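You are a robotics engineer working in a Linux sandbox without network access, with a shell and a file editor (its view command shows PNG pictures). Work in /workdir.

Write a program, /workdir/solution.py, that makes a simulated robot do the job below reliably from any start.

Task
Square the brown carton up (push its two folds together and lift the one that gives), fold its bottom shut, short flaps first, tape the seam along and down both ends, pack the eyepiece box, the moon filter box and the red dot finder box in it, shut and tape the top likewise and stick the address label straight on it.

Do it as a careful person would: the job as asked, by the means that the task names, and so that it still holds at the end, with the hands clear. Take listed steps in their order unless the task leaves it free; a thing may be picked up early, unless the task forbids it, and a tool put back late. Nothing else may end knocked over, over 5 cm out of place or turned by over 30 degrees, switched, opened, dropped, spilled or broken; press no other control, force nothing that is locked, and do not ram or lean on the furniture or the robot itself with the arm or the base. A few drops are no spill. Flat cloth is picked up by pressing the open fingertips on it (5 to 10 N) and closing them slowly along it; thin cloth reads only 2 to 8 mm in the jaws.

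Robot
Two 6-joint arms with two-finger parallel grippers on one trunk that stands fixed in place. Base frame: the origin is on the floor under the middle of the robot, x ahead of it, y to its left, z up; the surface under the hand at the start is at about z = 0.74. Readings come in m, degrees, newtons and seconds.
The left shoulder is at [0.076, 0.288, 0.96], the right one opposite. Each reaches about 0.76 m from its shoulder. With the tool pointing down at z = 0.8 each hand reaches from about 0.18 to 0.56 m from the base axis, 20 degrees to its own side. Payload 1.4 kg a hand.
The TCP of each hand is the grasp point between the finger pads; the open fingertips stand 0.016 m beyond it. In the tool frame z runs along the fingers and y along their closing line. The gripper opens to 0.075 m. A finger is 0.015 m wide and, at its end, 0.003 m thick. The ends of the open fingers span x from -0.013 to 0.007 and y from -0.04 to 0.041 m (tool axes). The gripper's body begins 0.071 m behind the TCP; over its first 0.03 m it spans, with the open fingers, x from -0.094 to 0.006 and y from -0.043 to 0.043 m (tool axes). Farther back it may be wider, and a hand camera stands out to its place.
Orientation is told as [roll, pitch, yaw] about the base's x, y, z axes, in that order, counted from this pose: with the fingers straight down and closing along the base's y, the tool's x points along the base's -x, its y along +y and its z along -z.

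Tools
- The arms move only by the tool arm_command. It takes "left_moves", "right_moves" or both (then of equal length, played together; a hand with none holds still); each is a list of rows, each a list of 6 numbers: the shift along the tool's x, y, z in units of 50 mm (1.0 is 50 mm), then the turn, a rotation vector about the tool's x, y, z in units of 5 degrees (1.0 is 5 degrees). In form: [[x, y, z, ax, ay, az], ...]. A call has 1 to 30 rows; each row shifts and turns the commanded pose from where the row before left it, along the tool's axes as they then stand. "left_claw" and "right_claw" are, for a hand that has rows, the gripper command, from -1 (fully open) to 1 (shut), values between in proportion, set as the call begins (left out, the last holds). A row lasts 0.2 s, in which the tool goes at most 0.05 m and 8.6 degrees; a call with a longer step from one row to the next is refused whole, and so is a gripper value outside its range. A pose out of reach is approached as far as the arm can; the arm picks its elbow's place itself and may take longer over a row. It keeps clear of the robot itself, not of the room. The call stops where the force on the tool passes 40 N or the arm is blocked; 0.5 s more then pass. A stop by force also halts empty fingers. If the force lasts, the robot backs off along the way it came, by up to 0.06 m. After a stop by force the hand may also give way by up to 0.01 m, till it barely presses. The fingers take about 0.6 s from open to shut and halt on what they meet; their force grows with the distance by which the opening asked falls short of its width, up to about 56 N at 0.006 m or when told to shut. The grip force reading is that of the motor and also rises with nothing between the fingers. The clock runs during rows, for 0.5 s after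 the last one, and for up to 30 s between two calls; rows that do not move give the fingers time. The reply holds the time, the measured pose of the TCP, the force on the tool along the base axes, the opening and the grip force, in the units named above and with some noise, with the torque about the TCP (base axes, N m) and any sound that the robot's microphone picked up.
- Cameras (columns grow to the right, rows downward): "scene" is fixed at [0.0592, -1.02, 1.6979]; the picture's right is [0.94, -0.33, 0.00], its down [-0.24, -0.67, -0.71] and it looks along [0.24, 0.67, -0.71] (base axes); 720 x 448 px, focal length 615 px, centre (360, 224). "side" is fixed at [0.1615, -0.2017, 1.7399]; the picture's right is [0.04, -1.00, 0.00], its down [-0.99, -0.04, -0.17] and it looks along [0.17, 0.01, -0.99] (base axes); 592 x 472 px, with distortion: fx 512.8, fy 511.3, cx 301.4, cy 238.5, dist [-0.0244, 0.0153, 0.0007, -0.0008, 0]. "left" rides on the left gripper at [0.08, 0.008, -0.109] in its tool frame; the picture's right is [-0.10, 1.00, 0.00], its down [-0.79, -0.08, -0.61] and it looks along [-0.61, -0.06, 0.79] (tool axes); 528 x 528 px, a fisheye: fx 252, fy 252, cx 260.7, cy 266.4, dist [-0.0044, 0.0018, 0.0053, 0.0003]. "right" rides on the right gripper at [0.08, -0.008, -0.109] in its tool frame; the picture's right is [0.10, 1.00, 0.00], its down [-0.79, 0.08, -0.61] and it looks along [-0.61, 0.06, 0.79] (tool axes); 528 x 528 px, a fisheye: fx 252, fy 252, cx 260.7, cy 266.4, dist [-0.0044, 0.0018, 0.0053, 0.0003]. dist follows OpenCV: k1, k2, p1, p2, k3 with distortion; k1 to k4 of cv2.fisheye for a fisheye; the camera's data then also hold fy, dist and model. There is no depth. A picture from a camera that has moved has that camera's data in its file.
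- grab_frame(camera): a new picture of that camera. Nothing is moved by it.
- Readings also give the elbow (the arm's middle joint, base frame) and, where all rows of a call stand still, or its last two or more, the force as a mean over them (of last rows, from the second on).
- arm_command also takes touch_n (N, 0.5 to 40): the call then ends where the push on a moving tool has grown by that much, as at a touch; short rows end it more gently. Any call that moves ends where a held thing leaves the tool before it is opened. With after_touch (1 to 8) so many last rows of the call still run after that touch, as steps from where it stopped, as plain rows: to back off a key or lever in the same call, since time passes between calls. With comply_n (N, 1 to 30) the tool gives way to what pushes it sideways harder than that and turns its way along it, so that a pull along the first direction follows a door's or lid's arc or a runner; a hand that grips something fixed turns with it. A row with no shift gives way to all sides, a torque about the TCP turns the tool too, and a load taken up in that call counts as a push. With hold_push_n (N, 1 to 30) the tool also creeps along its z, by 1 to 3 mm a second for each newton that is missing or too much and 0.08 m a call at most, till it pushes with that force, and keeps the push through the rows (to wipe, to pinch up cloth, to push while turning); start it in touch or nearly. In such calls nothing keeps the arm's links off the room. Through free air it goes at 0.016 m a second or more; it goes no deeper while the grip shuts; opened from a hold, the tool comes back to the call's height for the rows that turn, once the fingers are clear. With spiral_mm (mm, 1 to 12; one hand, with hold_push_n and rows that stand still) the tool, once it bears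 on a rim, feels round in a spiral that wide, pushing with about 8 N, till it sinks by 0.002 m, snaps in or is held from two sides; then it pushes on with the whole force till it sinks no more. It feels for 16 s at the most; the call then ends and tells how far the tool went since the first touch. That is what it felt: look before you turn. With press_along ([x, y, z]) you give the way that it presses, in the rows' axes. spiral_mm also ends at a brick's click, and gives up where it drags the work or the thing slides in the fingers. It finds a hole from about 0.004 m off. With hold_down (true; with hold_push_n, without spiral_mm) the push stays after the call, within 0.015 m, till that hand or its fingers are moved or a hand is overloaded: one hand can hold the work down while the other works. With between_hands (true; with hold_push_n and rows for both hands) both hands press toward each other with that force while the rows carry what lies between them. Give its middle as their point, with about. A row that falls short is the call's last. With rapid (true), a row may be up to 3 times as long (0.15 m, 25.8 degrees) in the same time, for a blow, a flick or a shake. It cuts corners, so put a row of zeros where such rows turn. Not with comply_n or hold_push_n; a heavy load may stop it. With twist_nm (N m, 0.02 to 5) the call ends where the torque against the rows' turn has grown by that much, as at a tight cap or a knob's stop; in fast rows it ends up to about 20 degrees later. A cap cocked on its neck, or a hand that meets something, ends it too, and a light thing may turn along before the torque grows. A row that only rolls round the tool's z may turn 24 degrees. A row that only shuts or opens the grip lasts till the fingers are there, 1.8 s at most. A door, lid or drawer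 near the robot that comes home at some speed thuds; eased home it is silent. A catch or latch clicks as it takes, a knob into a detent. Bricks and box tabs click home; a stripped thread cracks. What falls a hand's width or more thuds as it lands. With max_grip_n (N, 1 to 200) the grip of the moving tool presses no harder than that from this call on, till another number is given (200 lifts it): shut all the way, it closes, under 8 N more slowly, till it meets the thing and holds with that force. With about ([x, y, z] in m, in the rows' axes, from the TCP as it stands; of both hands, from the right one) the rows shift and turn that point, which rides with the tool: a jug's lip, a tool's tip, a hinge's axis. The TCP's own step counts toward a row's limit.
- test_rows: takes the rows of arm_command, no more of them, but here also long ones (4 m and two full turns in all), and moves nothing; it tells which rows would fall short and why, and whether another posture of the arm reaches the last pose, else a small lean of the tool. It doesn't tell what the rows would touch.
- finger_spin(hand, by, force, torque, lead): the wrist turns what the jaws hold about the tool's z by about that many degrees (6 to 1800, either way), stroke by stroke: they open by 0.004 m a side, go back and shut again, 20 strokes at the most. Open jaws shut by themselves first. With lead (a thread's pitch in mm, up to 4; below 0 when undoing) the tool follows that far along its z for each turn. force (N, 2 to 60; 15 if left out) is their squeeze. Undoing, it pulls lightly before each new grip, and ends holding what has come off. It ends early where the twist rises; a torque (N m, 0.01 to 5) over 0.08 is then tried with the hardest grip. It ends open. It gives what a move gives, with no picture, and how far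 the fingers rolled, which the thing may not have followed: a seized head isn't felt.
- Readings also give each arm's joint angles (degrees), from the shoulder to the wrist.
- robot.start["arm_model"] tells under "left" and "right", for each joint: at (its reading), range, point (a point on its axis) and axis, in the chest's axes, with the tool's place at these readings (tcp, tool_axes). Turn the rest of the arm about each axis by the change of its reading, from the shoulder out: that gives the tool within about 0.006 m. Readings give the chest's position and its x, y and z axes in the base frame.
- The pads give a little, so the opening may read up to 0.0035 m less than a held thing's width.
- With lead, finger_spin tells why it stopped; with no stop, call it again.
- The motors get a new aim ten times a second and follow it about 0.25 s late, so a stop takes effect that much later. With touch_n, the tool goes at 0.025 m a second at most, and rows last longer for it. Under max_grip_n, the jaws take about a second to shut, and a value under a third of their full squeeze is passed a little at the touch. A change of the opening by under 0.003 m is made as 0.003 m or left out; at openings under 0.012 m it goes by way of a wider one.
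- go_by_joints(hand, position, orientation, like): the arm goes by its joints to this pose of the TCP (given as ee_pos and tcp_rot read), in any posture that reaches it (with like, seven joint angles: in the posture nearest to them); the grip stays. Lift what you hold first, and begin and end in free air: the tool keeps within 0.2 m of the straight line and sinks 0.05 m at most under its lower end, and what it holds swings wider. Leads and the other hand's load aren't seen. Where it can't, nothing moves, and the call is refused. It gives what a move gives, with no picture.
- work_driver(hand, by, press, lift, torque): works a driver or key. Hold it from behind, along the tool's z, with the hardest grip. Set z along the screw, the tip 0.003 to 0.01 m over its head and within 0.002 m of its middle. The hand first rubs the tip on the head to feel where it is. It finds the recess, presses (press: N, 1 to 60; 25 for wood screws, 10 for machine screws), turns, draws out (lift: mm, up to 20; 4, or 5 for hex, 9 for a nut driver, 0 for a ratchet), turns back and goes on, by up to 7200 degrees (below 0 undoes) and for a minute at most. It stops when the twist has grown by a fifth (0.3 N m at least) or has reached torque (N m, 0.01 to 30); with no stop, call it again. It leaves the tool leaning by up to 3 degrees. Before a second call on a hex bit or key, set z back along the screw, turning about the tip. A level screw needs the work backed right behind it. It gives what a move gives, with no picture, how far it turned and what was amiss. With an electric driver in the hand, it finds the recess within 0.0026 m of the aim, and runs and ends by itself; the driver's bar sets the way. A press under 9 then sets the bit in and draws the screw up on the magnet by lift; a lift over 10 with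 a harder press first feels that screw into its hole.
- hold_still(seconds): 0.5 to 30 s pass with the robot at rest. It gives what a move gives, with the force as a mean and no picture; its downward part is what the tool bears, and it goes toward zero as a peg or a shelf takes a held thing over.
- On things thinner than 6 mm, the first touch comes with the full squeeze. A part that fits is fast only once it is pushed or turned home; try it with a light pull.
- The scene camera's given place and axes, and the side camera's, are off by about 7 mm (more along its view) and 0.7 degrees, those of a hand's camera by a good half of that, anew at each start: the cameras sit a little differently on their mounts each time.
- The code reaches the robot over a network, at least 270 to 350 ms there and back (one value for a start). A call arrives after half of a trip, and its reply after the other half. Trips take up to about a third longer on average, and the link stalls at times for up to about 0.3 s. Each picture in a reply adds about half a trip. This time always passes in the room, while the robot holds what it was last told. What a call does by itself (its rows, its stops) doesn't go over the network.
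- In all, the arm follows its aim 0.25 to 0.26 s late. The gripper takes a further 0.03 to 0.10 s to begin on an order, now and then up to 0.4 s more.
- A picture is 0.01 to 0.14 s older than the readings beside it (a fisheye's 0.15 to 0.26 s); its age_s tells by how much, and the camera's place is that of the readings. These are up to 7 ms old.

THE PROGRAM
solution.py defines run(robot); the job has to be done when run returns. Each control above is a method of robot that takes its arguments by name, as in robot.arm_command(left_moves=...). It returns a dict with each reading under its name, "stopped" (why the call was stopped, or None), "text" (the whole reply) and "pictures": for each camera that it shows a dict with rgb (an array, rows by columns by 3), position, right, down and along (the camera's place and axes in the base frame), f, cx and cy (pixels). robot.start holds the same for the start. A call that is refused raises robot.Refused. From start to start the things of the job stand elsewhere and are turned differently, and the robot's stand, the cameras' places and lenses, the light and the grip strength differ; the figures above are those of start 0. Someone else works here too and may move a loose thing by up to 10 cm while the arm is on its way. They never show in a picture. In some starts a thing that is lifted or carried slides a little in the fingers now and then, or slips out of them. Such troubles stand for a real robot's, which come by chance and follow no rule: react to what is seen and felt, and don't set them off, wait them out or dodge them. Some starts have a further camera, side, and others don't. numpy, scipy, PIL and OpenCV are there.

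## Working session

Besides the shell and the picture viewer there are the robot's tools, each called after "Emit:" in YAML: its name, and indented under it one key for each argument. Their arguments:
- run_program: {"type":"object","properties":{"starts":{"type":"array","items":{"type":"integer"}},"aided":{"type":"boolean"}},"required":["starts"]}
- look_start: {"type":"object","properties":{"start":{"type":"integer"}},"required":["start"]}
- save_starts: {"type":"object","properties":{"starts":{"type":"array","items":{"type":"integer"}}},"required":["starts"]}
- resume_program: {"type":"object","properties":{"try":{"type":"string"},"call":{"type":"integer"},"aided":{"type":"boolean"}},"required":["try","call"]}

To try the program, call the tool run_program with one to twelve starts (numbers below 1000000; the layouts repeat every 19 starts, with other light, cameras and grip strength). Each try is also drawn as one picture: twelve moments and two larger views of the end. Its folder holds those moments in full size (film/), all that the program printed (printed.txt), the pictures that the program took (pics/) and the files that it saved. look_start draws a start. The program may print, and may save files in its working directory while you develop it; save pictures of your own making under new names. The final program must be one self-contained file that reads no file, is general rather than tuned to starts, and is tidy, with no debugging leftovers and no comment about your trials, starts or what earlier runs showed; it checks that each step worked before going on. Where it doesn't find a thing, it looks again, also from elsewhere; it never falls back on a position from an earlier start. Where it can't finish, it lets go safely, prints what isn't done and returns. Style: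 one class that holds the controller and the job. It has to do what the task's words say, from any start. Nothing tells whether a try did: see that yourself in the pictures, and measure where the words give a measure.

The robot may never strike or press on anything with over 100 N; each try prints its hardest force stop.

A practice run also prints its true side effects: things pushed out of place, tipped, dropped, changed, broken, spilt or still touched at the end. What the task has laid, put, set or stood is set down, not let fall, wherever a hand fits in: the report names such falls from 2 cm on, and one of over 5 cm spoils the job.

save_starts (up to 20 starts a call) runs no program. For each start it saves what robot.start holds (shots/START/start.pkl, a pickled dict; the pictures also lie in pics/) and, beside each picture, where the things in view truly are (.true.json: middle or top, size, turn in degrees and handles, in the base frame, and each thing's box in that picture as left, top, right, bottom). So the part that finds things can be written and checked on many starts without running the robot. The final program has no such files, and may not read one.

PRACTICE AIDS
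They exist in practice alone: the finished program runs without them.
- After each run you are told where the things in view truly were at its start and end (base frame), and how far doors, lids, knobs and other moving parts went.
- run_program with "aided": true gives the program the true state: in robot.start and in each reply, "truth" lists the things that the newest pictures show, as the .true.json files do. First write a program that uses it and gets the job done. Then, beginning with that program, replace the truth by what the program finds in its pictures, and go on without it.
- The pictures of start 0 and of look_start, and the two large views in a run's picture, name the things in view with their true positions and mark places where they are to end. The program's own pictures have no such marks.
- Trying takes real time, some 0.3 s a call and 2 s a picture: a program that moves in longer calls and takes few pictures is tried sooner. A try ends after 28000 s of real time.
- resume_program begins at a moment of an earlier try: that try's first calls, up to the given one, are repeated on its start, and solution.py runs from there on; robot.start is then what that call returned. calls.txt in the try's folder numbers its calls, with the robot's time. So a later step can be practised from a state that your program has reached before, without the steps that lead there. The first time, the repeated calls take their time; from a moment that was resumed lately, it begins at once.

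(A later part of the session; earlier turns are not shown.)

View /workdir/runs/082_start190/film.png

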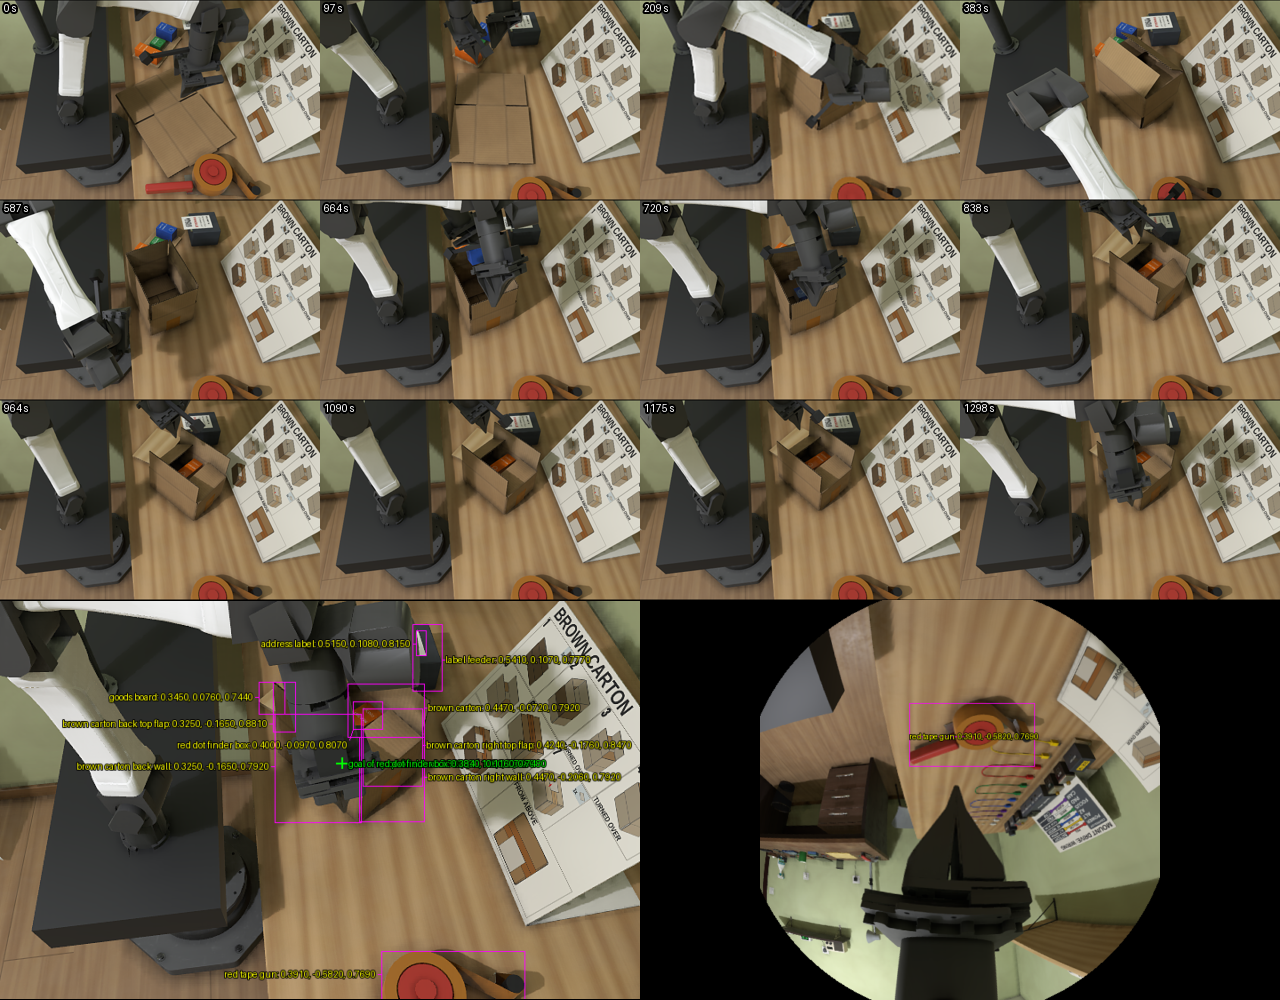

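```bash
cd /workdir; cat src/e_strokes.py
```

```text
# ---------------------------------------------------------------- what the hands do to the carton

CORNER, FLAPS = 6, 7
FAR, LEFT_END, NEAR, RIGHT_END = range(4)
ENDS = LEFT_END, RIGHT_END
GROUND, OVERLAP = TABLE + PLY, 0.032
FOLDED = 39  # A long flap that rests at this angle can be pressed shut from above.
STANDING, RESTING = TABLE + HINGE[0] + FLAP, TABLE + LID


def lying(carton, corner):
    """The carton on its long wall, with that wall where it is and the next one at this angle."""
    def rise(angle):
        return WIDTH / 2 * (heading(carton.yaw) * cos(angle) + Z * sin(angle))

    return carton.changed([0, 1, 2, CORNER], [*(carton.centre + rise(corner) - rise(carton.state[CORNER])), corner])


def folds(carton):
    """The middles of the fold that stays on the table and of the opposite one, which rises."""
    diagonal = carton.axes @ (LENGTH / 2 * X + WIDTH / 2 * heading(carton.state[CORNER]))
    return carton.centre - diagonal, carton.centre + diagonal


def flaps_at(carton, flaps, angle):
    return carton.changed([FLAPS + flap for flap in flaps], angle)


def leaning(about, angles, axes):
    """Each of the orientations, turned by each of the angles."""
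    return (turn(about, np.array(angles, float))[:, None] @ axes).reshape(-1, 3, 3)


BOTH_WAYS = leaning(Z, (0, 180), TOOL_DOWN)


def dragging(hands, carton, target):
    """Two fingertips press on the flat carton and draw it to the target."""
    reaches = []
    for name, along in ((LEFT, -0.1), (RIGHT, 0.11)):
        start, end = (each.centre + along * heading(each.yaw) + 0.005 * Z for each in (carton, target))
        steps = [Step(start + 0.03 * Z, -Z), Step(start, -Z), Step(start, -Z, -6 * Z),
                 Step(end, -Z, -6 * Z + 2 * unit(end - start)), Step(end, -Z), Step(end + 0.03 * Z, -Z)]
        reaches.append(Reach(hands[name].set(0), steps, ANY, ((1 + ANY[:, 2, 2]) / 0.15) ** 2))
    return reaches


def squaring(hands, carton, slant=-7):
    """One fingertip on the table pushes the low fold; the other, at a slant, pushes the opposite fold towards it and lifts it."""
    along, across, start = heading(carton.yaw), heading(carton.yaw + 90), carton.state[CORNER]
    steps, slanted = {}, turn(across, (slant - 6) * (start < 15))
    for name, fold, way in zip(HANDS, folds(carton) - vec(PLY, 0.008)[:, None] * Z, (along, -along)):
        steps[name] = [Step(fold - 0.013 * way + 0.025 * Z, -Z), Step(fold - 0.013 * way, -Z, -2.5 * Z)]
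    steps[LEFT] += [steps[LEFT][1], steps[LEFT][1]._replace(force=3 * along - 2.5 * Z)]
    steps[RIGHT] += [Step(fold + shift * along + 0.001 * Z, -Z) for shift in (0.013, -0.013 - OVERLAP)]
    for corner, push, shift, lean in ((2, 12, 0, 0), (5, 14, 0, 0), (6.5, 22, 0, 0), (7, 27, 0, 0), (12, 25, 0, 0), (22, 18, 0, 0),
                                      (32, 13, 0, 0), (45, 10, 0, 0), (60, 6, 0, 0), (72, 4, 0, 0), (83, 3, 0, 2),
                                      (83, 3, 0.001, 4), (86, 3, 0.07, 15), (100, 3, 0.1, 24), (114, 3, 0.1, 26)):
        low, high = folds(lying(carton, max(corner, start))) + shift * along
        push = min(push, 500 / start) * unit(high - low)
        steps[LEFT].append(Step(low + 0.014 * Z, along, push * (X + Y), turn(across, -lean)) if shift else
                           Step(low, along, push - 2 * Z, turn(across, -lean)))
        steps[RIGHT].append(Step(high - 0.008 * Z, -along, 0.4 * Z - push))
    steps[RIGHT][:9] = [step._replace(twist=slanted) for step in steps[RIGHT][:9]]
    pitches, reaches = np.arange(-16, 17, 4), []
    for name, lean in ((LEFT, -30), (RIGHT, 6)):
        offered = leaning(along, pitches, turn(across, lean) @ turn(Z, carton.yaw + 90) @ BOTH_WAYS)
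        reaches.append(Reach(hands[name].set(0), steps[name], offered, np.repeat(pitches / 8, 2) ** 2, berth=0.008))
    return reaches


def overbending(hands, carton):
    """The fingers' slanted back takes the upper fold far past square; the other hand keeps the carton from sliding."""
    along, across, low, start = heading(carton.yaw), heading(carton.yaw + 90), folds(carton)[0], carton.state[CORNER]
    stop, presser = [], []
    for corner, gap, force, lean, back, lift in (
            (start, 0.025, 0, 20, 0.02, 0.025), (start, 0.003, 0, 20, 0.01, 0), (start, 0, 1.5, 20, 0, 0),
            (max(start + 9, 80), 0, 3, 10, 0, 0), (95, 0, 4, 0, 0, 0), (110, 0, 5, -18, 0, 0), (110, 0, 5, -24, 0.02, 0.012),
            (112, 0, 5, -26, 0.14, 0.12), (125, 0, 6, -26, 0.15, 0.13), (138, 0, 6, -26, 0.15, 0.13),
            (115, 0, 1, -24, 0.15, 0.13), (90, 0.005, 0, -20, 0.15, 0.13), (80, 0.03, 0, -20, 0.15, 0.13)):
        bent, twist = lying(carton, corner), turn(across, lean)
        way = twist @ unit(-0.9 * along - Z)
        stop.append(Step(low - back * along + lift * Z, along, (force / 2 * along - 2 * Z) * (back == 0), work=bent.boxes))
        presser.append(Step(folds(bent)[1] - (PLY + gap) * way, None, force * way, twist))
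    square_on, angles = turn(Z, carton.yaw) @ BOTH_WAYS[1], range(-24, 25, 6)
    offered = leaning(along, angles, leaning(Z, angles, square_on))
    return [Reach(hands[LEFT].set(0), stop, ANY, berth=0.004),
            Reach(hands[RIGHT].set(0), presser, offered, (apart(offered, square_on) / 12) ** 2, vec(-0.035, 0, -0.004))]


def between(start, end, share):
    return start.changed(slice(6), start.state[:6] + share * (end.state[:6] - start.state[:6]))


def raising(start, end, bend):
    """The poses in which the carton is taken from lying to standing, at first with its upper flap bent out a little."""
    poses = []
    for share in np.linspace(0, 1, 7)[1:]:
        carton = between(start, end, share)
        roll = carton.state[5]
        poses.append(carton.changed(2, TABLE + (end.centre[2] - TABLE) * cos(roll) + (start.centre[2] - TABLE) * sin(roll) + 0.008))
    return [flaps_at(start, [NEAR], -bend), *poses, end]


def laying(start, end):
    """The poses in which the carton, tilted onto one of its open flaps, is drawn along and then rolled over that flap."""
    def on_foot(share, roll, lift=0.0):
        pose = between(start, end, share).changed(5, roll)
        return pose.changed(slice(3), (1 - share) * feet[0] + share * feet[1] - pose.axes @ foot + lift * Z)

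    foot = vec(0, -WIDTH / 2 - PLY, STANDING - TABLE)
    feet = [(carton.centre + carton.axes @ foot) * (X + Y) + TABLE * Z for carton in (start, end)]
    return [on_foot(*pose) for pose in ((0, 180), (0.15, 170), (0.55, 164), (1, 160), (1, 150, -0.002), (1, 138, -0.003),
                                        (1, 126, -0.003), (1, 113), (1, 100), (1, 90))]


def pinching(hand, cartons, flap, aside):
    """A hand takes a long flap by its free edge, holds it while the carton passes through these poses, and leaves."""
    def step(carton, out):
        centre, _, axes = carton.boxes[4 + flap]
        return Step(centre + axes @ vec(aside, 0, out), twist=axes * vec(1, -1, 1), work=carton.boxes)

    steps = [step(cartons[0], 0.065), *(step(carton, 0.018) for carton in cartons), step(cartons[-1], 0.065)]
    reach = Reach(hand.set(0.045), steps, leaning(Y, range(-77, 78, 7), BOTH_WAYS))
    wrist = np.degrees(reach.joints(steps[1], reach.offered)[0][:, 4])
    reach.dislike += np.nan_to_num(np.maximum(abs(wrist - 90) - 45, 0) / 10) ** 2
    return reach


def waiting(hand, work=()):
    """A hand that keeps out of the way on its own side."""
    return Reach(hand, [Step(vec(0.33, 0.33 * SIDE[hand.name] - 0.07, 1.03), work=work)], ANY, 1 + ANY[:, 2, 2], berth=0.03)


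def squeezing(hands, cartons, pivot, follow):
    """Two fingertips take the carton by its short walls, between which it is free to swing, and carry it along."""
    reaches = []
    for name in HANDS:
        side, steps, dislike = np.sign(cartons[0].axes[1, 0]) * SIDE[name], [], 0
        for carton, gap, push in [(cartons[0], 0.025, 0), (cartons[0], 0, 0), *((each, 0, 6.5) for each in cartons), (cartons[-1], 0.025, 0)]:
            centre, _, axes = carton.boxes[LEFT_END if side > 0 else RIGHT_END]
            inward, twist = axes[:, 1], turn(Z, follow * wrapped(carton.yaw - cartons[0].yaw))
            face = centre + axes @ vec(side * pivot[1], -PLY / 2, pivot[2])
            steps.append(Step(face - gap * inward, inward, push * (0.1 * Z - side * carton.axes[:, 0]), twist,
                              [Box(face + 0.1 * inward, vec(0.17 if pivot.any() else 0.09, 0.1, 0.17), axes)]))
            slant = np.abs(inward @ twist @ ANY)  # Only a corner of the fingertip lets the carton swing.
            dislike = np.maximum(dislike, (np.maximum(vec(0.25, 0.4, 0.6) - slant, 0) ** 2).sum(1) / (0.08 if pivot.any() else 0.2) ** 2)
        reaches.append(Reach(hands[name].set(0), steps, ANY, dislike))
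    return reaches


class Fold(Reach):
    """A fingertip that folds an upper flap from where it stands to a goal. Open jaws push with a pad, which does not slip."""

    def __init__(self, hand, carton, flap, goal, radius, aside=0.0):
        self.carton, self.flap, self.goal, self.radius, self.aside = carton, flap, goal, radius, aside
        self.start, self.out = carton.state[FLAPS + flap], -carton.boxes[flap].axes[:, 1]
        self.effort = 0.0 if flap in ENDS else 3.0  # The steps are planned for a stiff crease.
        steps = [self.step(self.start, 0.014, 0.028), self.step(self.start, 0.012)]
        steps += [self.step(angle) for angle in np.linspace(self.start + 15, goal, 5)]
        dislike = 0
        if hand.width:
            askew, lean = np.abs(cross(self.out, Z) @ ANY)[:, 1], -(self.out @ ANY)[:, 2]
            dislike = (askew / 0.25) ** 2 + ((lean - 0.35) / 0.12) ** 2 + (np.maximum(ANY_LEAN - 50, 0) / 8) ** 2
        super().__init__(hand, steps, ANY, dislike, berth=0.008)

    def step(self, angle, gap=0.0, beyond=0.0):
        boxes = flaps_at(self.carton, [self.flap], angle).boxes
        centre, _, axes = boxes[4 + self.flap]
        point = centre + axes @ vec(self.aside, PLY / 2 + gap, self.radius + beyond - FLAP / 2)
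        force = np.interp(angle, (0, 15, 45, 80), (0.5, 6.5, 6, 3.5)) if self.start < 20 else 2.5
        force = -(force + self.effort) * (gap == 0) * (axes[:, 1] + np.interp(angle, (15, 50), (0.3, 0)) * Z)
        return Step(point, -axes[:, 1], force, turn(axes[:, 0], np.interp(angle, (100, 150), (0, -16))), boxes)

    def working_point(self, step, axes):
        outward = axes[..., 1] * np.sign(axes[..., 1] @ self.out)[..., None]
        return fingertip(axes, step.way) + outward * (self.hand.width / 2 + 0.002 * (self.hand.width > 0))

    def angle(self, point):
        """The flap's angle when the fingertip is at the point."""
        centre, _, axes = flaps_at(self.carton, [self.flap], 0).boxes[4 + self.flap]
        _, out, up = (point - centre) @ axes + vec(0, PLY / 2, FLAP / 2)
        return np.degrees(np.arctan2(-out, up) + PLY / self.radius)


class Brace(Reach):
    """A fingertip across the carton from a fold, which takes that fold's push."""

    def __init__(self, hand, fold):
        opposite, self.fold = (fold.flap + 2) % 4, fold
        centre, _, axes = fold.carton.boxes[opposite]
        self.point = centre + axes @ vec(fold.aside, -PLY / 2, 0.07 if fold.carton.state[FLAPS + opposite] < 10 else 0.038)
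        super().__init__(hand, [self.step(0, 0.016, 0.028), self.step(0, 0.012), self.step(20)], ANY,
                         (np.maximum(ANY_LEAN - 62, 0) / 8) ** 2, berth=0.008)

    def step(self, angle, gap=0.0, beyond=0.0):
        way, pushing = self.fold.out, self.fold.step(angle, gap)
        return Step(self.point - gap * way + beyond * Z, way, -way * dot(pushing.force, way), work=pushing.work)


def folding(hands, carton, pusher, flap):
    """One hand folds a flap and the other braces the carton, so that their pushes cancel but for a twist towards square."""
    aside = np.clip(0.0008 * (90 - carton.state[CORNER]), -0.007, 0.007) * (flap in ENDS)
    fold = Fold(hands[pusher].set(0.03), carton, flap, 98 if flap in ENDS else 90, 0.06, aside)
    return [fold, Brace(hands[OTHER[pusher]].set(0), fold)]


def overfolding(hands, carton):
    """The two hands take both short flaps so far in that they spring back to level."""
    return [Fold(hands[name].set(0), carton, flap, 152, 0.053) for name, flap in zip(HANDS, ENDS)]


def spreading(hands, carton, aside):
    """Each hand takes a long flap, this far towards its own end, and bends it out."""
    cartons = [carton, *(flaps_at(carton, (FAR, NEAR), angle) for angle in (-14, -28, -8))]
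    return [pinching(hands[name], cartons, flap, aside) for name, flap in zip(HANDS, (FAR, NEAR))]


# ---------------------------------------------------------------- what the hands do with the tape gun and the goods

GUN_WEIGHT, HANDLE, GUN_OPENING, ROLLER_RADIUS = 4.5, 0.022, 0.056, 0.012
HOVER, PINCH = 0.012, vec(0, 0.016 - LABEL[1] / 2, 0)
TAPING_GRIP = -0.05, -10, 1
TURNING_GRIPS = {(along, lean, flip): (lean / 15) ** 2 + 3 * flip + 3 * (along > -0.08)
                 for along in (-0.085, -0.05) for lean in (0, -20, 20, -40, 40) for flip in (0, 1)}
# Along, across, above the table, and how far a box may dip. The short flaps swing in past the stack and over the flat box.
STOWAGE = {"eyepiece box": (0.012, 0.023, 0.013, [0]), "moon filter box": (-0.039, 0.041, 0.023, [0, 6, 12, 18]),
           "red dot finder box": (0.015, 0.015, 0.053, [0])}
STOWING_GRIPS = (0, 0.024), (8, 0.022), (13, 0.017), (17, 0.013)
MOVING_GRIPS = {grip: (grip[0] / 30) ** 2 for grip in [*((lean, 0.025) for lean in range(-45, 31, 15)), (30, -0.001), (45, -0.002)]}
END, TOP = LENGTH / 2 + PLY + ROLLER_RADIUS, LID + ROLLER_RADIUS


def in_tool(thing, tcp, axes):
    return thing.posed((thing.centre - tcp) @ axes, axes.T @ thing.axes)


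def taking(hand, things, grip, near=()):
    """Fingers first to the grip (a place and an orientation in the thing's frame) on the thing in each of these poses."""
    steps = [Step(thing.centre + thing.axes @ (grip[0] - back * grip[1][:, 2]), twist=thing.axes, work=[*thing.boxes, *near])
             for thing in things for back in (0.06, 0)]
    return Reach(hand, steps, grip[1][None], berth=0.008)


def placing(hand, things):
    """The held thing through these poses."""
    return Reach(hand, [Step(thing.centre, twist=thing.axes) for thing in things], hand.held.axes.T[None], at=hand.held.centre, berth=0.008)


def raised(thing, height):
    return thing.changed(2, thing.centre[2] + height)


def lifted(step, height, share=0.0):
    """The step this much higher, with a share of its force."""
    return step._replace(point=step.point + height * Z, force=share * step.force)


def gun_grip(along, lean, flip):
    """A grip from above on the gun's handle."""
    return vec(along, -0.018, -0.005), turn(Y, lean) @ BOTH_WAYS[flip]


def roller_step(carton, along, up, tilt, push=0.0, press=0.0):
    """The gun's roller along the seam from the middle and above the top; the gun leans forward by the tilt."""
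    seam, level = heading(carton.yaw), turn(Z, carton.yaw)
    return Step(carton.centre + along * seam + (TOP + up) * Z, None, push * seam - press * Z,
                level @ turn(Y, tilt) @ np.column_stack([-Z, -X, Y]))


def taping(hands, carton):
    """The gun's way up the first end and on, with the other hand on both flaps; then the rest, with it beside the seam."""
    def rolling(*steps):
        return Reach(gun, [roller_step(carton, *step) for step in steps], held.axes.T[None], at=held.centre + held.axes @ ROLLER)

    def holding(along, across, press, push=0, way=-Z):
        return Step(carton.centre + level @ vec(along, across, LID), way, level @ vec(push, 0, -press), work=shut)

    level, shut = turn(Z, carton.yaw), flaps_at(carton, range(4), 90).boxes
    held = hands[RIGHT].held or in_tool(Thing(gun_parts, ZERO), *gun_grip(*TAPING_GRIP))
    gun = hands[RIGHT].set(HANDLE, held, GUN_WEIGHT)
    gun.tool = np.vstack([gun.tool, [*(held.centre + held.axes @ BUTT), 0.036]])  # The robot keeps wide of its other arm.
    astride, wide, close = holding(0.055, 0, 14, way=None), holding(0.08, -0.057, 9), holding(0.08, -0.03, 14, 2.5)
    return ([rolling((-END - 0.025, 0.015, -10), (-END - 0.025, -0.07, -10), (-END, -0.07, -10, 7), (-END, -0.047, -10, 7, -2),
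                     (-END, -0.024, -10, 7, -2), (-END, -0.018, -10, 1.5), (0.022 - END, 0.001, -10, 0.5),
                     (0.027 - END, 0, -10, 1, 6), (-0.05, 0, -4, 0.7, 7)),
             Reach(hands[LEFT].set(0.072), [lifted(astride, 0.075), lifted(astride, 0.007, 0.5), astride],
                   leaning(level[:, 1], range(-60, 61, 6), level @ BOTH_WAYS), at=vec(-0.003, 0, TIP + 0.003))],
            [rolling((-0.05, 0, -4, 1, 7), (0, 0, 15, 1, 7), (0.04, 0, 30, 1, 7), (0.075, 0, 42, 1, 7),
                     (END - ROLLER_RADIUS - 0.005, 0, 42, 0, 6), (END, -0.026, 49), (END, -0.026, 49, -6.5, 1), (END, -0.076, 49, -6.5, 2),
                     (END, -0.07, 32, -4), (END, -0.065, 22, -4), (END + 0.025, -0.055, 36)),
             Reach(hands[LEFT].set(0), [lifted(holding(0.08, -0.1, 0), 0.075)] * 3 + [lifted(wide, 0.02), wide, lifted(close, 0.02), close], ANY)])


def box_grip(box, lean, inset):
    """A grip on the upper sides of a box, this far from the end on the side of the hand's camera or, below zero, from the other."""
    size = box.state[6:]
    along, up = np.sign(inset) * (size[1] / 2 - min(abs(inset), size[1] / 4)), size[2] / 2 + 0.004 + 0.0002 * max(lean, 0) * (inset > 0)
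    return vec(0, along, up), turn(X, lean) @ np.column_stack([Y, X, -Z])


def tipping(hand, box, way):
    """A fingertip that tips a box over this way."""
    top = box.centre + (box.state[8] / 2 - 0.009) * Z
    return Reach(hand.set(0), [Step(top + along * way + up * Z, way) for along, up in ((-0.03, 0.04), (-0.03, 0), (0.016, 0), (0.01, 0.04))], ANY)


def stowing(hand, carton, along, across, bottom, dips):
    """Ways to lower the held box across the carton, with the camera outside on the far side, each after what it costs."""
    size, end, side = hand.held.state[6:], np.sign(hand.held.axes[0, 1]), np.sign(carton.axes[:, 1] @ (carton.centre - vec(0.06, 0.3, 0)))
    for tilt, dip in itertools.product((0, -4, 4, -9, 9, -15, 15, -21, 21), dips):
        z = TABLE + bottom + size[2] / 2 * cos(tilt) + size[0] / 2 * abs(sin(tilt))
        poses = [hand.held.changed(slice(6), (*(carton.centre + carton.axes @ vec(along, side * across * share, 0))[:2], height,
                                              carton.yaw + 90 - 90 * side * end, tilt + more * np.sign(tilt), end * dip))
                 for share, height, more in ((0.3, 0.975, 15), (1, 0.87, 6), (1, z + HOVER, 0))]
        yield (tilt / 10) ** 2 + (dip / 18) ** 2, placing(hand, poses)


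def label_grip(azimuth, flip):
    """An orientation, in the label's axes, of jaws that close on its faces."""
    return turn(Z, azimuth) @ turn(Y, flip) @ np.column_stack([-X, Z, Y])


def by_free_end(hand, label, grip, places, pitches, work=()):
    """Fingers at places (back, up) from the label's free end, which they bend up by one of the pitches."""
    steps = [Step(label.centre + label.axes @ (PINCH - back * grip[:, 2] + up * Z), twist=label.axes, work=work) for back, up in places]
    return Reach(hand, steps, leaning(X, -pitches, grip), ((pitches - pitches[0]) / 25) ** 2, TIP * Z, 0.008)


def peeling(hand, feeder, grip):
    return by_free_end(hand.set(0.036), feeder, grip, ((0.04, 0), (0, 0), (0.002, 0.022), (0.025, 0.1)), np.arange(10, 46, 5), feeder.boxes[1:])


def labelling(hand, label, grip):
    """Fingers that lay the label down, its far end first, and draw back from it."""
    return by_free_end(hand.set(0), label, grip, ((-0.005, 0.11), (-0.005, 0.05), (-0.002, 0.028), (0, 0.016), (0.035, 0.018), (0.06, 0.06)),
                       np.arange(20, 46, 5))


def pressing(hand, label, places, force):
    """Open fingertips that press on the label at each of the places along it."""
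    steps = []
    for along in places:
        point = label.centre + along * label.axes[:, 1]
        steps += [Step(point + 0.018 * Z), Step(point, force=-force * Z), Step(point + 0.018 * Z)]
    offered = leaning(label.axes[:, 0], range(-48, 49, 6), turn(Z, label.yaw + 90) @ BOTH_WAYS)
    return Reach(hand.set(0.04), steps, offered, ((1 + offered[:, 2, 2]) / 0.2) ** 2, vec(-0.003, 0, TIP))
```

```bash
cd /workdir; sed -n 1,420p src/g_job.py
```

```text
    # ------------------------------------------------------------ choosing places

    def room(self, thing, *but):
        """The gap between the thing and the nearest other one, the table apart."""
        return distance(thing.points, self.boxes("table", *but)).min()

    def inside_edge(self, thing, along, across):
        """How far the given extent of the thing, along and across its yaw, stays from the table's front edge."""
        return thing.centre[0] - abs(along * cos(thing.yaw)) - abs(across * sin(thing.yaw)) - self.things["table"].centre[0]

    @staticmethod
    def rated(options, rate, most):
        """Of (cost, option) pairs, the one that costs least once what rate gives for its option is added."""
        best = (np.inf, None)
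        for count, (cost, option) in enumerate(sorted(options, key=lambda pair: pair[0])):
            if cost >= best[0] - 0.5 or count >= most * (1 if best[0] < cost + 8 else 4):
                break
            best = min(best, (cost + rate(option), option), key=lambda pair: pair[0])
        return best

    def cheapest(self, options, rate, most=25):
        best = self.rated(options, rate, most)[1]
        if best is None:
            raise Unfinished("there is no place where the hands can get at the work")
        return best

    def least_cost(self, reaches, boxes):
        """What the cheapest of several reaches costs, each of which offers one orientation."""
        return self.rated([(reach.dislike[0], reach) for reach in reaches], lambda reach: plan([reach], boxes) - reach.dislike[0], 40)[0]

    def best_way(self, ways, but=("carton",), beside=False):
        """The cheapest of several lists of reaches, planned."""
        return self.cheapest([(0, way) for way in ways], lambda way: self.plan(*way, but=but, beside=beside))

    def flat_places(self):
        """Places for the flat carton, each after how far it would have to be drawn."""
        for x, y, yaw in itertools.product(np.arange(0.33, 0.53, 0.02), np.arange(-0.3, -0.08, 0.015), (-100, -90, -80)):
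            there = self.carton.changed([0, 1, 3], (x, y, yaw))
            if self.inside_edge(there, 0.18, 0.05) > 0.02:
                yield (norm(there.centre - self.carton.centre) + abs(yaw - self.carton.yaw) * 0.002) / 0.05, there

    def squaring_cost(self, carton, but=("carton",)):
        """What it costs to square the flat carton up at its place, and then to take it by a flap."""
        lack, boxes = max(0.02 - min(self.room(lying(carton, corner), *but) for corner in (2, 25)), 0), self.boxes(*but)
        if lack > 0.018:
            return np.inf
        squared = lying(carton.changed(0, carton.centre[0] - 0.008), 88)
        taking = min(plan([pinching(self.hands[LEFT], [flaps_at(squared, [NEAR], -bend)], NEAR, 0)], boxes) for bend in (0, 9))
        return plan(squaring(self.hands, carton), boxes) + (lack / 0.008) ** 2 - 4 + np.clip(taking / 2 - 3, 0, 10)

    def stations(self, height):
        """Places for the upright carton where it can be shut and taped, each after how likely that is to be hard."""
        for x, y, yaw in itertools.product(np.arange(0.32, 0.57, 0.02), np.arange(-0.225, -0.02, 0.015), range(121, 142, 4)):
            carton = Thing(carton_parts, (x, y, height), yaw, shape=[90] + [0] * 8)
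            aside = y + 0.145 - 0.008 * (yaw - 130) + 0.25 * (x - 0.4) - 0.4 * (STANDING - height)
            inside, room = self.inside_edge(carton, 0.11, 0.08), self.room(carton, "carton")
            if abs(aside) < 0.07 and inside > -0.035 and room > 0.01:
                lack = np.hypot(max(0.06 - room, 0), max(0.005 - inside, 0))
                yield (lack / 0.02) ** 2 + (aside / 0.03) ** 2 + ((x - 0.41) / 0.06) ** 2 + ((yaw - 129) / 8) ** 2, carton

    def station(self, height):
        return self.cheapest(self.stations(height), self.shutting_cost, 15)

    def remembered(self, choose, *arguments):
        """The place that this way of choosing gave when it was first asked."""
        key = choose.__name__, *np.round(arguments, 2)
        if key not in self.chosen:
            self.chosen[key] = choose(*arguments)
        return self.chosen[key]

    # ------------------------------------------------------------ squaring the carton and standing it up

    def drag(self, target):
        reaches = dragging(self.hands, self.carton, target)
        self.begin(*self.best_way([reaches]))
        self.carry_on(reaches, 1, 3)
        self.carry_on(reaches, 3, speed=STEADY)
        self.track(target)

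    def push_folds(self, slant):
        """Pushes the carton's two folds together and lifts the one that gives."""
        def span():
            return norm(self.where(lifter, lifter.steps[4]) - self.where(stop, stop.steps[4]))

        stop, lifter = reaches = self.best_way([squaring(self.hands, self.carton, slant)])
        carton, along = self.carton, heading(self.carton.yaw)
        self.begin(*reaches)
        self.feel({reach: reach.steps[1] for reach in reaches})
        opened = self.carry_on(reaches, 2, 4) and span() > norm(np.subtract(*folds(carton))) - 0.8 * OVERLAP
        if opened:
            for reach in reaches:
                reach.bias += along * dot(self.where(reach, reach.steps[4]) - reach.steps[4].point, along)
            self.carry_on(reaches, 4, 8, 0.06, rest=3)
            before = span()
            opened = self.carry_on(reaches, 8, 12, 0.07) and (0.012 if carton.state[CORNER] < 30 else -0.02) < before - span() < 0.05
        if opened:
            self.carry_on(reaches, 12, None, 0.08, rest=3)
            self.withdraw({LEFT: 0.005 * Z, RIGHT: 0.15 * along})
            carton = carton.changed(slice(2), (carton.centre + self.where(stop, stop.steps[4]) - folds(carton)[0])[:2])
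        else:
            self.follow({reach: [reach.steps[4]._replace(force=ZERO)] for reach in reaches}, 0.07)
        self.withdraw({LEFT: 0.02 * Z - 0.02 * along, RIGHT: 0.02 * Z + 0.02 * along})
        self.track(*(lying(carton, corner) for corner in np.arange(2, 68, 5)[::-1 if opened else 1]))

    def overbend(self):
        """Takes the walls so far past square that they spring back to about square."""
        reaches = self.best_way([overbending(self.hands, self.carton)])
        self.begin(*reaches)
        self.carry_on(reaches, 1, 3)
        self.carry_on(reaches, 3, 7, 0.06)
        self.carry_on(reaches, 7, 10, 0.12)
        self.call("hold_still", seconds=8 if self.carton.state[CORNER] > 70 else 3)
        self.carry_on(reaches, 10, speed=STEADY)
        self.track(*(lying(self.carton, corner) for corner in range(88, 30, -5)))

    def make_room(self):
        """Draws the flat carton to where its folds are good to get at, and first moves the gun away if it is too near."""
        cost, target = self.rated(self.flat_places(), self.squaring_cost, 250)
        if cost > 6 and not self.gun_home and distance((target or self.carton).points, self.things["gun"].boxes).min() < 0.07:
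            target = self.cheapest(self.flat_places(), partial(self.squaring_cost, but=("carton", "gun")), 250)
            self.move_gun(self.gun_aside(self.find("gun", RIGHT), target))
            self.track(self.carton)
        for _ in range(3):
            if not target or self.squaring_cost(self.carton) < self.squaring_cost(target) + 4:
                return
            self.drag(target)

    def square(self):
        for slant in (-7, -11, -3):
            if self.carton.state[CORNER] < 15:
                self.make_room()
            if self.carton.state[CORNER] < 52:
                self.push_folds(slant)
            if 52 <= self.carton.state[CORNER] < 81:
                self.overbend()
            if self.carton.state[CORNER] >= 81:
                return
        if self.carton.state[CORNER] < 76:
            raise Unfinished("the carton could not be squared")

    def swing(self, cartons, pivot, gain=0.0):
        """Carries the carton, between two fingertips, through these poses and lets go."""
        def span():
            return norm(np.subtract(*(self.where(reach, reach.steps[1]) for reach in reaches)))

        reaches = self.best_way([squeezing(self.hands, cartons, pivot, follow) for follow in (1, 0.7, 0.4)])
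        self.begin(*reaches)
        self.settle({reach: reach.steps[0] for reach in reaches})
        self.carry_on(reaches, 1, 3)
        self.feel({reach: reach.steps[2] for reach in reaches})
        held = span()
        for index in range(3, len(cartons) + 2):
            if not self.carry_on(reaches, index, index + 1, 0.07, gain=gain) or span() < held - 0.025:
                break
        self.follow({reach: [reach.steps[index]._replace(force=ZERO)] for reach in reaches})
        self.withdraw({reach.hand.name: -0.03 * reach.steps[index].way for reach in reaches})

    def shutting_cost(self, carton):
        """What it costs to tape the seam and, where they still stand, to fold the flaps that are hard to get at."""
        boxes, flaps = self.boxes("carton"), carton.state[FLAPS:]
        cost = sum(plan(way, boxes) for way in taping(self.hands, carton))
        for flap, folded in ((FAR, ENDS), (RIGHT_END, [LEFT_END])):
            if cost < np.inf and flaps[flap] < FOLDED:
                before = flaps_at(carton, folded, 90 if flap == FAR else 55)
                cost += min(plan(folding(self.hands, before, name, flap), boxes) for name in HANDS)
        if cost < np.inf and flaps[RIGHT_END] < 80:
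            cost += plan(overfolding(self.hands, flaps_at(carton, ENDS, 55)), boxes)
        return cost

    def shift(self, target):
        """Shifts the upright carton as far towards the target as the hands can take it in one go."""
        def poses(share):
            return [between(self.carton, target, part) for part in np.linspace(0, share, 4)]

        share = self.cheapest([(12 * (1 - share), share) for share in (1, 0.7, 0.5, 0.3)], lambda share: min(
            plan(squeezing(self.hands, poses(share), ZERO, follow), self.boxes("carton")) for follow in (1, 0.4)))
        cartons = poses(share)
        across = cartons[-1].axes[:, 1]
        self.swing(cartons + cartons[-1:], ZERO, 0.7 * np.outer(across, across))
        self.track(cartons[-1])

    def bring_to_station(self):
        for worse in (4, 4, 7, 12, FEASIBLE):
            if (cost := self.shutting_cost(self.carton)) < 8:
                return
            station = self.carton.changed(slice(4), self.remembered(self.station, self.carton.centre[2]).state[:4])
            if cost < self.shutting_cost(station) + worse:
                return
            self.shift(station)
        raise Unfinished("the carton could not be brought to where it can be shut and taped")

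    def raisings(self, start, end):
        """Ways to take the lying carton by its upper long flap and to stand it up, each after what it costs."""
        swept = [box for carton in raising(start, end, 0) for box in carton.boxes]
        return [((bend / 7) ** 2, [pinching(self.hands[name], raising(start, end, bend), NEAR, aside), waiting(self.hands[OTHER[name]], swept)])
                for bend, aside, name in itertools.product((0, 5, 9, 14), (0, -0.05, 0.05), HANDS)]

    def raising_cost(self, end, start):
        return min(plan(way, self.boxes("carton")) + cost for cost, way in self.raisings(start, end)[::6])

    def bring_within_reach(self, end):
        """Shifts the lying carton if it is much easier to stand up from elsewhere."""
        if (cost := self.raising_cost(end, self.carton)) > 12:
            places = []
            for x, y, yaw in itertools.product(*[np.arange(-0.06, 0.07, 0.02)] * 2, (0, -12, 12)):
                there = self.carton.changed(slice(4), self.carton.state[:4] + (x, y, 0, yaw))
                if self.inside_edge(there, 0.105, 0.126) > 0 and self.room(there, "carton") > 0.012:
                    places.append(((np.hypot(x, y) / 0.04) ** 2 + (yaw / 15) ** 2, there))
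            less, there = self.rated(places, partial(self.raising_cost, end), 20)
            if less < cost - 5:
                with contextlib.suppress(Unfinished):
                    self.shift(there)

    @contextlib.contextmanager
    def pinch(self, *reaches):
        """Takes hold of flaps at the second steps of the reaches; afterwards lets go and leaves."""
        for index in (0, 1):
            self.settle({reach: reach.steps[index] for reach in reaches})
        try:
            for reach in reaches:
                self.grip(reach.hand.set(0), 35)
            yield
        finally:
            for reach in reaches:
                self.grip(reach.hand)
        self.carry_on(reaches, -1, speed=STEADY)

    def stand_up(self, *choice):
        """Stands the lying carton, with the end up that faces the robot, at the place that is chosen so."""
        if not self.lies():
            return
        station = self.remembered(*choice)
        end = self.carton.changed(slice(6), station.state[:6]).changed(3, station.yaw - 180)
        self.bring_within_reach(end)
        start = self.carton
        holder, idle = self.cheapest(self.raisings(start, end), lambda way: self.plan(*way, but=["carton"]))
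        self.begin(holder, idle)
        with self.pinch(holder):
            self.carry_on([holder], 2, -2, STEADY)
            self.close_in({holder: holder.steps[-2]})
        self.track(end.changed(3, station.yaw), scans=() if end.state[FLAPS + 4] else [(CORNER, range(70, 111, 3))], instead=start)
        if self.lies():
            raise Unfinished("the carton did not stand up")

    def lies(self):
        return self.carton.state[5] == 90

    def lay_down(self):
        """Lays the carton, which stands on its top flaps, on a long wall with those flaps towards the robot."""
        if self.lies():
            return
        standing, station = self.carton, self.remembered(self.packing_place)
        start = Thing(carton_parts, self.carton.centre, self.carton.yaw - 180, 0, 180, [90] + [0] * 4 + [90] * 4)
        boxes, options = self.boxes("carton"), []
        pivot, upright = vec(0, 0.035, -0.02), start.changed(slice(6), station.state[:6] - 180 * np.eye(6)[3])
        for x, y, yaw in itertools.product(np.arange(0.46, 0.59, 0.015), np.arange(-0.24, -0.03, 0.02), (-90, -80, -70, -60)):
            end = start.changed(slice(6), (x, y, GROUND + WIDTH / 2, yaw, 0, 90))
            if self.inside_edge(end, 0.105, 0.126) > 0.01:
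                options.append((((x - 0.48) / 0.03) ** 2 + ((y - start.centre[1]) / 0.07) ** 2 + ((yaw + 75) / 20) ** 2, end))

        def rate(end):
            poses = laying(start, end)
            lack = max(0.03 - min(self.room(pose, "carton") for pose in poses[1::2]), 0)
            cost = (lack / 0.008) ** 2 + (plan(squeezing(self.hands, poses, pivot, 0.7), boxes) if lack < 0.022 else np.inf)
            return cost + self.raising_cost(upright, end) if cost < FEASIBLE else np.inf

        end = self.rated(options, rate, 30)[1]
        if end:
            self.swing(laying(start, end), pivot)
            self.track(end, instead=standing)
        else:
            self.shift(self.remembered(self.station, STANDING))
        if not self.lies():
            raise Unfinished("the carton does not lie yet")

    # ------------------------------------------------------------ flaps

    def bend(self, ways, seconds):
        """Takes the fingertips round with their flaps, harder where those lag, and after some seconds back. Returns the angle felt."""
        reaches = self.best_way(ways)
        folds = [reach for reach in reaches if isinstance(reach, Fold)]
        self.begin(*reaches)
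        self.settle({reach: reach.steps[1] for reach in reaches})
        angles, goal, wall = [np.mean([fold.start for fold in folds])], folds[0].goal, self.carton.boxes[folds[0].flap].axes
        lead = angles[0] - 8
        for fold in folds:
            fold.effort = 0.0
        while angles[-1] < goal - 4 and (len(angles) < 7 or angles[-1] > angles[-6] + 5):
            lead = min(lead + 16, angles[-1] + 16, goal)
            steps = {reach: reach.step(lead) for reach in reaches}
            if not self.follow({reach: [step] for reach, step in steps.items()}, 0.06):
                break
            tips = {reach: self.where(reach, step, FLEX) for reach, step in steps.items()}
            shift = sum(tips[reach] - reach.point for reach in reaches if reach not in folds) * np.ones(3) @ wall[:, 1] * wall[:, 1]
            angles.append(np.mean([fold.angle(tips[fold] - shift) for fold in folds]))
            for reach in reaches:
                miss = (reach.step(angles[-1]).point - tips[reach]) @ wall
                reach.bias = np.clip(reach.bias + wall @ (miss * (0.7, 0.5, 0.25)), -0.04, 0.04)
            for fold in folds:
                fold.effort = np.clip(fold.effort + 0.1 * (lead - angles[-1]), -1, 5)
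        self.call("hold_still", seconds=seconds)
        for reach in reaches:
            reach.bias = ZERO
        back = np.linspace(angles[-1], 0.45 * angles[-1], 5)
        self.follow({reach: [*(reach.step(angle, 0.003) for angle in back), reach.step(back[-1], 0.02, 0.02)] for reach in reaches}, STEADY)
        rest, flaps = np.interp(seconds, (0, 4, 10), (0.52, 0.6, 0.63)) * angles[-1], [fold.flap for fold in folds]
        self.track(flaps_at(self.carton, flaps, rest), scans=[(FLAPS + flap, np.arange(-4, rest + 25, 4)) for flap in flaps])
        return angles[-1]

    def grip(self, hand, force=200):
        """Opens or shuts a hand where it stands and returns the opening that it reaches."""
        self.hands[hand.name] = hand
        claw = 1 if hand.held else 1 - 2 * hand.width / OPEN
        self.call("arm_command", **{f"{hand.name}_moves": [[0] * 6] * 4, f"{hand.name}_claw": claw}, max_grip_n=force)
        return self.reading[f"{hand.name}_grip_width"]

    def fold(self, flaps, least, seconds):
        """Folds each of the flaps that is not yet at the least angle."""
        for flap in flaps:
            if self.carton.state[FLAPS + flap] < least:
                felt = self.bend([folding(self.hands, self.carton, name, flap) for name in HANDS], seconds)
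                if flap in ENDS and felt < 15 and max(self.carton.state[FLAPS + FAR], self.carton.state[FLAPS + NEAR]) > -3:
                    self.spread()
                self.check_flaps([flap], least)

    def spread(self):
        """Bends the long flaps out, so that the short ones no longer catch on them."""
        reaches = self.best_way([spreading(self.hands, self.carton, aside) for aside in (0, 0.04)])
        self.begin(*reaches)
        with self.pinch(*reaches):
            self.carry_on(reaches, 2, -1)
        self.track(flaps_at(self.carton, (FAR, NEAR), -7), scans=[(FLAPS + flap, range(-28, 9, 4)) for flap in (FAR, NEAR)])

    def check_flaps(self, flaps, least):
        if min(self.carton.state[FLAPS + flap] for flap in flaps) < least:
            raise Unfinished("a flap is not folded far enough")

    def fold_short_flaps(self):
        """The long flaps only get over the short ones if those rest level."""
        self.bring_to_station()
        self.fold(ENDS, 30, 0.5)
        for _ in range(2):
            self.bend([overfolding(self.hands, self.carton)], 9)
            if min(self.carton.state[FLAPS + flap] for flap in ENDS) > 86:
                return
        self.check_flaps(ENDS, 80)

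    def fold_long_flaps(self):
        self.bring_to_station()
        self.fold((FAR, NEAR), FOLDED, 2)

    # ------------------------------------------------------------ taking things and putting them down

    def take(self, name, hand, ways, width, weight=0.0, force=200):
        """Takes a thing in the best of the given ways and lifts it."""
        self.park(OTHER[hand])
        reach, = self.best_way([[way] for way in ways], [name], beside=True)
        self.begin(reach)
        thing = self.aim_at(name, reach)
        above, around = reach.steps[:2]
        self.follow({reach: [above, around._replace(point=0.2 * above.point + 0.8 * around.point)]}, STEADY)
        if self.close_in({reach: around}, blocked=0.02) > 0.02:
            raise Unfinished(f"the fingers met something beside the {name}")
        arm = self.arm(hand)
        if abs(self.grip(reach.hand.set(width, in_tool(thing, arm.tcp, arm.axes), weight), force) - width) > 0.007:
            self.grip(reach.hand)
            self.follow({reach: [above]}, STEADY)
            raise Unfinished(f"the fingers missed the {name}")
        self.load = Load(name, hand, self.things.pop(name), reach.hand.width)
        self.follow({reach: [above]}, 0.06)

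    def set_down(self, reach, opening):
        """Lowers the load from the last step of the reach, which is just above its place, and lets go."""
        holding, last = reach.hand, reach.steps[-1]
        self.hands[holding.name] = holding.set(holding.width, holding.held)
        self.follow({reach: [last._replace(point=last.point - (HOVER + 0.006) * Z)]})
        self.grip(holding.set(opening))
        self.things[self.load.name], self.load = holding.held.posed(last.point - HOVER * Z, last.twist).changed([4, 5], 0), None
        self.follow({reach: reach.steps[::-1]}, 0.12)

    def put(self, target):
        reach = placing(self.hands[self.load.hand], [raised(target, 0.06), raised(target, HOVER)])
        self.begin(reach)
        self.close_in({reach: reach.steps[0]})
        self.carry_on([reach], 1, speed=STEADY)
        self.set_down(reach, self.load.opening)

    def park(self, *names):
        self.begin(*self.best_way([[waiting(self.hands[name]) for name in names]], (), len(names) == 1))

    # ------------------------------------------------------------ packing

    def stowage(self, name):
        """The place for a box: beside the first one that was packed, or on top of it."""
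        (along, *rest), miss = STOWAGE[name], self.misses[0][0] if self.misses else 0
        return along + np.clip(0.7 * miss, -0.007, 0.004), *rest

    def stowing_costs(self, name, carton):
        """What it costs to stow the box with each of the grips."""
        box, boxes, costs = Thing(solid, ZERO, shape=self.things[name].state[6:]), self.boxes(name, "carton") + carton.boxes, {}
        for grip in STOWING_GRIPS:
            holding = self.hands[LEFT].set(box.state[6] + 0.006, in_tool(box, *box_grip(box, *grip)))
            costs[grip] = self.rated(stowing(holding, carton, *self.stowage(name)), lambda reach: plan([reach], boxes), 30)[0]
        return costs

    def box_ways(self, boxes, costs):
        """Ways to take a box, given in one or more poses, with each of the grips, whose further costs are given."""
        (width, _, height), label = boxes[0].state[6:], self.things["feeder"].boxes[0]
        for slack, tight in ((0.008 + 0.3 * height, 0), (0.012, 2)):
            hand = self.hands[LEFT].set(width + slack)
            for (grip, cost), flip in itertools.product(costs.items(), (0, 180)):
                reach = taking(hand, [box.changed(3, box.yaw + flip) for box in boxes], box_grip(boxes[0], *grip),
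                               [label._replace(half=label.half + 0.008 * Z)])
                reach.dislike += cost + tight
                yield reach

    def taking_cost(self, name, boxes, costs, carton):
        return self.least_cost(self.box_ways(boxes, costs), self.boxes(name, "carton") + carton.boxes)
```

```bash
cd /workdir; ls runs/082_start190/film runs/082_start190/pics | tail -150 | tr '\n' ' '; sed -n '395,560p' runs/082_start190/calls.txt | cut -c1-110
```

```text
359_right.json 359_right.png 360_scene.json 360_scene.png 364_left.json 364_left.png 365_scene.json 365_scene.png 374_left.json 374_left.png 375_scene.json 375_scene.png 382_left.json 382_left.png 383_scene.json 383_scene.png 385_left.json 385_left.png 386_scene.json 386_scene.png 390_left.json 390_left.png 391_scene.json 391_scene.png 399_left.json 399_left.png 400_scene.json 400_scene.png 407_left.json 407_left.png 408_scene.json 408_scene.png 410_left.json 410_left.png 411_scene.json 411_scene.png 415_left.json 415_left.png 416_scene.json 416_scene.png 424_left.json 424_left.png 425_scene.json 425_scene.png 432_left.json 432_left.png 433_scene.json 433_scene.png 445_left.json 445_left.png 446_right.json 446_right.png 447_scene.json 447_scene.png 460_left.json 460_left.png 461_right.json 461_right.png 462_scene.json 462_scene.png 476_left.json 476_left.png 477_right.json 477_right.png 478_scene.json 478_scene.png 498_left.json 498_left.png 499_right.json 499_right.png 500_scene.json 500_scene.png 519_left.json 519_left.png 520_right.json 520_right.png 521_scene.json 521_scene.png 524_left.json 524_left.png 525_right.json 525_right.png 526_scene.json 526_scene.png 546_left.json 546_left.png 547_right.json 547_right.png 548_scene.json 548_scene.png 568_left.json 568_left.png 569_right.json 569_right.png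 570_scene.json 570_scene.png 573_left.json 573_left.png 574_right.json 574_right.png 575_scene.json 575_scene.png 595_left.json 595_left.png 596_right.json 596_right.png 597_scene.json 597_scene.png 614_left.json 614_left.png 615_right.json 615_right.png 616_scene.json 616_scene.png 619_left.json 619_left.png 620_right.json 620_right.png 621_scene.json 621_scene.png 643_left.json 643_left.png 644_right.json 644_right.png 645_scene.json 645_scene.png 662_left.json 662_left.png 663_right.json 663_right.png 664_scene.json 664_scene.png 683_left.json 683_left.png 684_right.json 684_right.png 685_scene.json 685_scene.png 688_left.json 688_left.png 689_right.json 689_right.png 690_scene.json 690_scene.png 708_left.json 708_left.png 709_right.json 709_right.png 710_scene.json 710_scene.png 395 743.3 s arm_command
396 744.9 s arm_command
397 746.4 s arm_command
398 748.2 s arm_command
399 750.6 s arm_command
400 752.5 s arm_command
401 752.8 s grab_frame
402 753.2 s grab_frame
403 772.2 s arm_command
404 773.2 s arm_command
405 776.2 s arm_command
406 777.2 s arm_command
407 778.8 s arm_command
408 780.4 s arm_command
409 782.0 s arm_command
410 783.0 s arm_command
411 785.4 s arm_command
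412 786.6 s arm_command
413 789.3 s arm_command
414 789.6 s grab_frame
415 790.0 s grab_frame
416 790.6 s grab_frame
417 794.3 s arm_command
418 795.9 s arm_command
419 797.5 s arm_command
420 798.7 s arm_command
421 799.9 s arm_command
422 801.1 s arm_command
423 802.3 s arm_command
424 803.5 s arm_command
425 804.8 s arm_command
426 806.1 s hold_still
427 808.3 s arm_command
428 810.8 s arm_command
429 811.1 s grab_frame
430 811.5 s grab_frame
431 812.0 s grab_frame
432 817.5 s arm_command
433 819.1 s arm_command
434 820.9 s arm_command
435 822.3 s arm_command
436 823.5 s arm_command
437 824.7 s arm_command
438 826.1 s arm_command
439 827.3 s arm_command
440 828.6 s arm_command
441 829.6 s arm_command
442 830.9 s hold_still
443 832.9 s arm_command
444 836.4 s arm_command
445 836.7 s grab_frame
446 837.2 s grab_frame
447 837.6 s grab_frame
448 842.0 s arm_command
449 843.6 s arm_command
450 844.6 s arm_command
451 845.7 s arm_command
452 847.1 s arm_command
453 848.3 s arm_command
454 849.5 s arm_command
455 850.8 s arm_command
456 852.0 s arm_command
457 853.2 s arm_command
458 854.4 s arm_command
459 855.6 s arm_command
460 856.8 s arm_command
461 857.9 s arm_command
462 858.9 s arm_command
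463 868.8 s hold_still
464 872.0 s arm_command
465 873.6 s arm_command
466 876.5 s arm_command
467 876.8 s grab_frame
468 877.2 s grab_frame
469 877.7 s grab_frame
470 882.4 s arm_command
471 884.0 s arm_command
472 885.0 s arm_command
473 886.0 s arm_command
474 887.6 s arm_command
475 889.1 s arm_command
476 890.3 s arm_command
477 891.5 s arm_command
478 892.7 s arm_command
479 893.9 s arm_command
480 895.3 s arm_command
481 896.5 s arm_command
482 897.6 s arm_command
483 898.5 s arm_command
484 908.3 s hold_still
485 911.6 s arm_command
486 913.2 s arm_command
487 915.9 s arm_command
488 916.2 s grab_frame
489 916.6 s grab_frame
490 917.1 s grab_frame
491 919.8 s arm_command
492 921.5 s arm_command
493 921.8 s grab_frame
494 922.2 s grab_frame
495 922.6 s grab_frame
496 927.2 s arm_command
497 929.6 s arm_command
498 931.2 s arm_command
499 932.3 s arm_command
500 934.0 s arm_command
501 935.2 s arm_command
502 936.4 s arm_command
503 937.6 s arm_command
504 939.0 s arm_command
505 940.4 s arm_command
506 941.6 s arm_command
507 942.8 s arm_command
508 944.3 s arm_command
509 954.1 s hold_still
510 956.5 s arm_command
511 958.7 s arm_command
512 960.6 s arm_command
513 961.7 s go_by_joints
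514 962.7 s go_by_joints
515 963.0 s grab_frame
516 963.4 s grab_frame
517 963.8 s grab_frame
518 970.1 s arm_command
519 971.7 s arm_command
520 972.7 s arm_command
521 973.7 s arm_command
522 975.3 s arm_command
523 976.5 s arm_command
524 977.8 s arm_command
525 979.0 s arm_command
526 980.4 s arm_command
527 981.6 s arm_command
528 982.8 s arm_command
529 984.2 s arm_command
530 985.7 s arm_command
531 995.5 s hold_still
532 997.9 s arm_command
533 1000.1 s arm_command
534 1001.9 s arm_command
535 1003.0 s go_by_joints
536 1004.0 s go_by_joints
537 1004.3 s grab_frame
538 1004.7 s grab_frame
539 1005.1 s grab_frame
540 1007.9 s arm_command
541 1009.6 s arm_command
542 1009.9 s grab_frame
543 1010.3 s grab_frame
544 1010.8 s grab_frame
545 1017.9 s arm_command
546 1019.5 s arm_command
547 1020.5 s arm_command
548 1022.2 s arm_command
549 1023.4 s arm_command
550 1024.7 s arm_command
551 1025.9 s arm_command
552 1027.1 s arm_command
553 1028.4 s arm_command
554 1029.6 s arm_command
555 1030.8 s arm_command
556 1031.8 s arm_command
557 1032.8 s arm_command
558 1042.6 s hold_still
559 1045.0 s arm_command
560 1047.1 s arm_command
```

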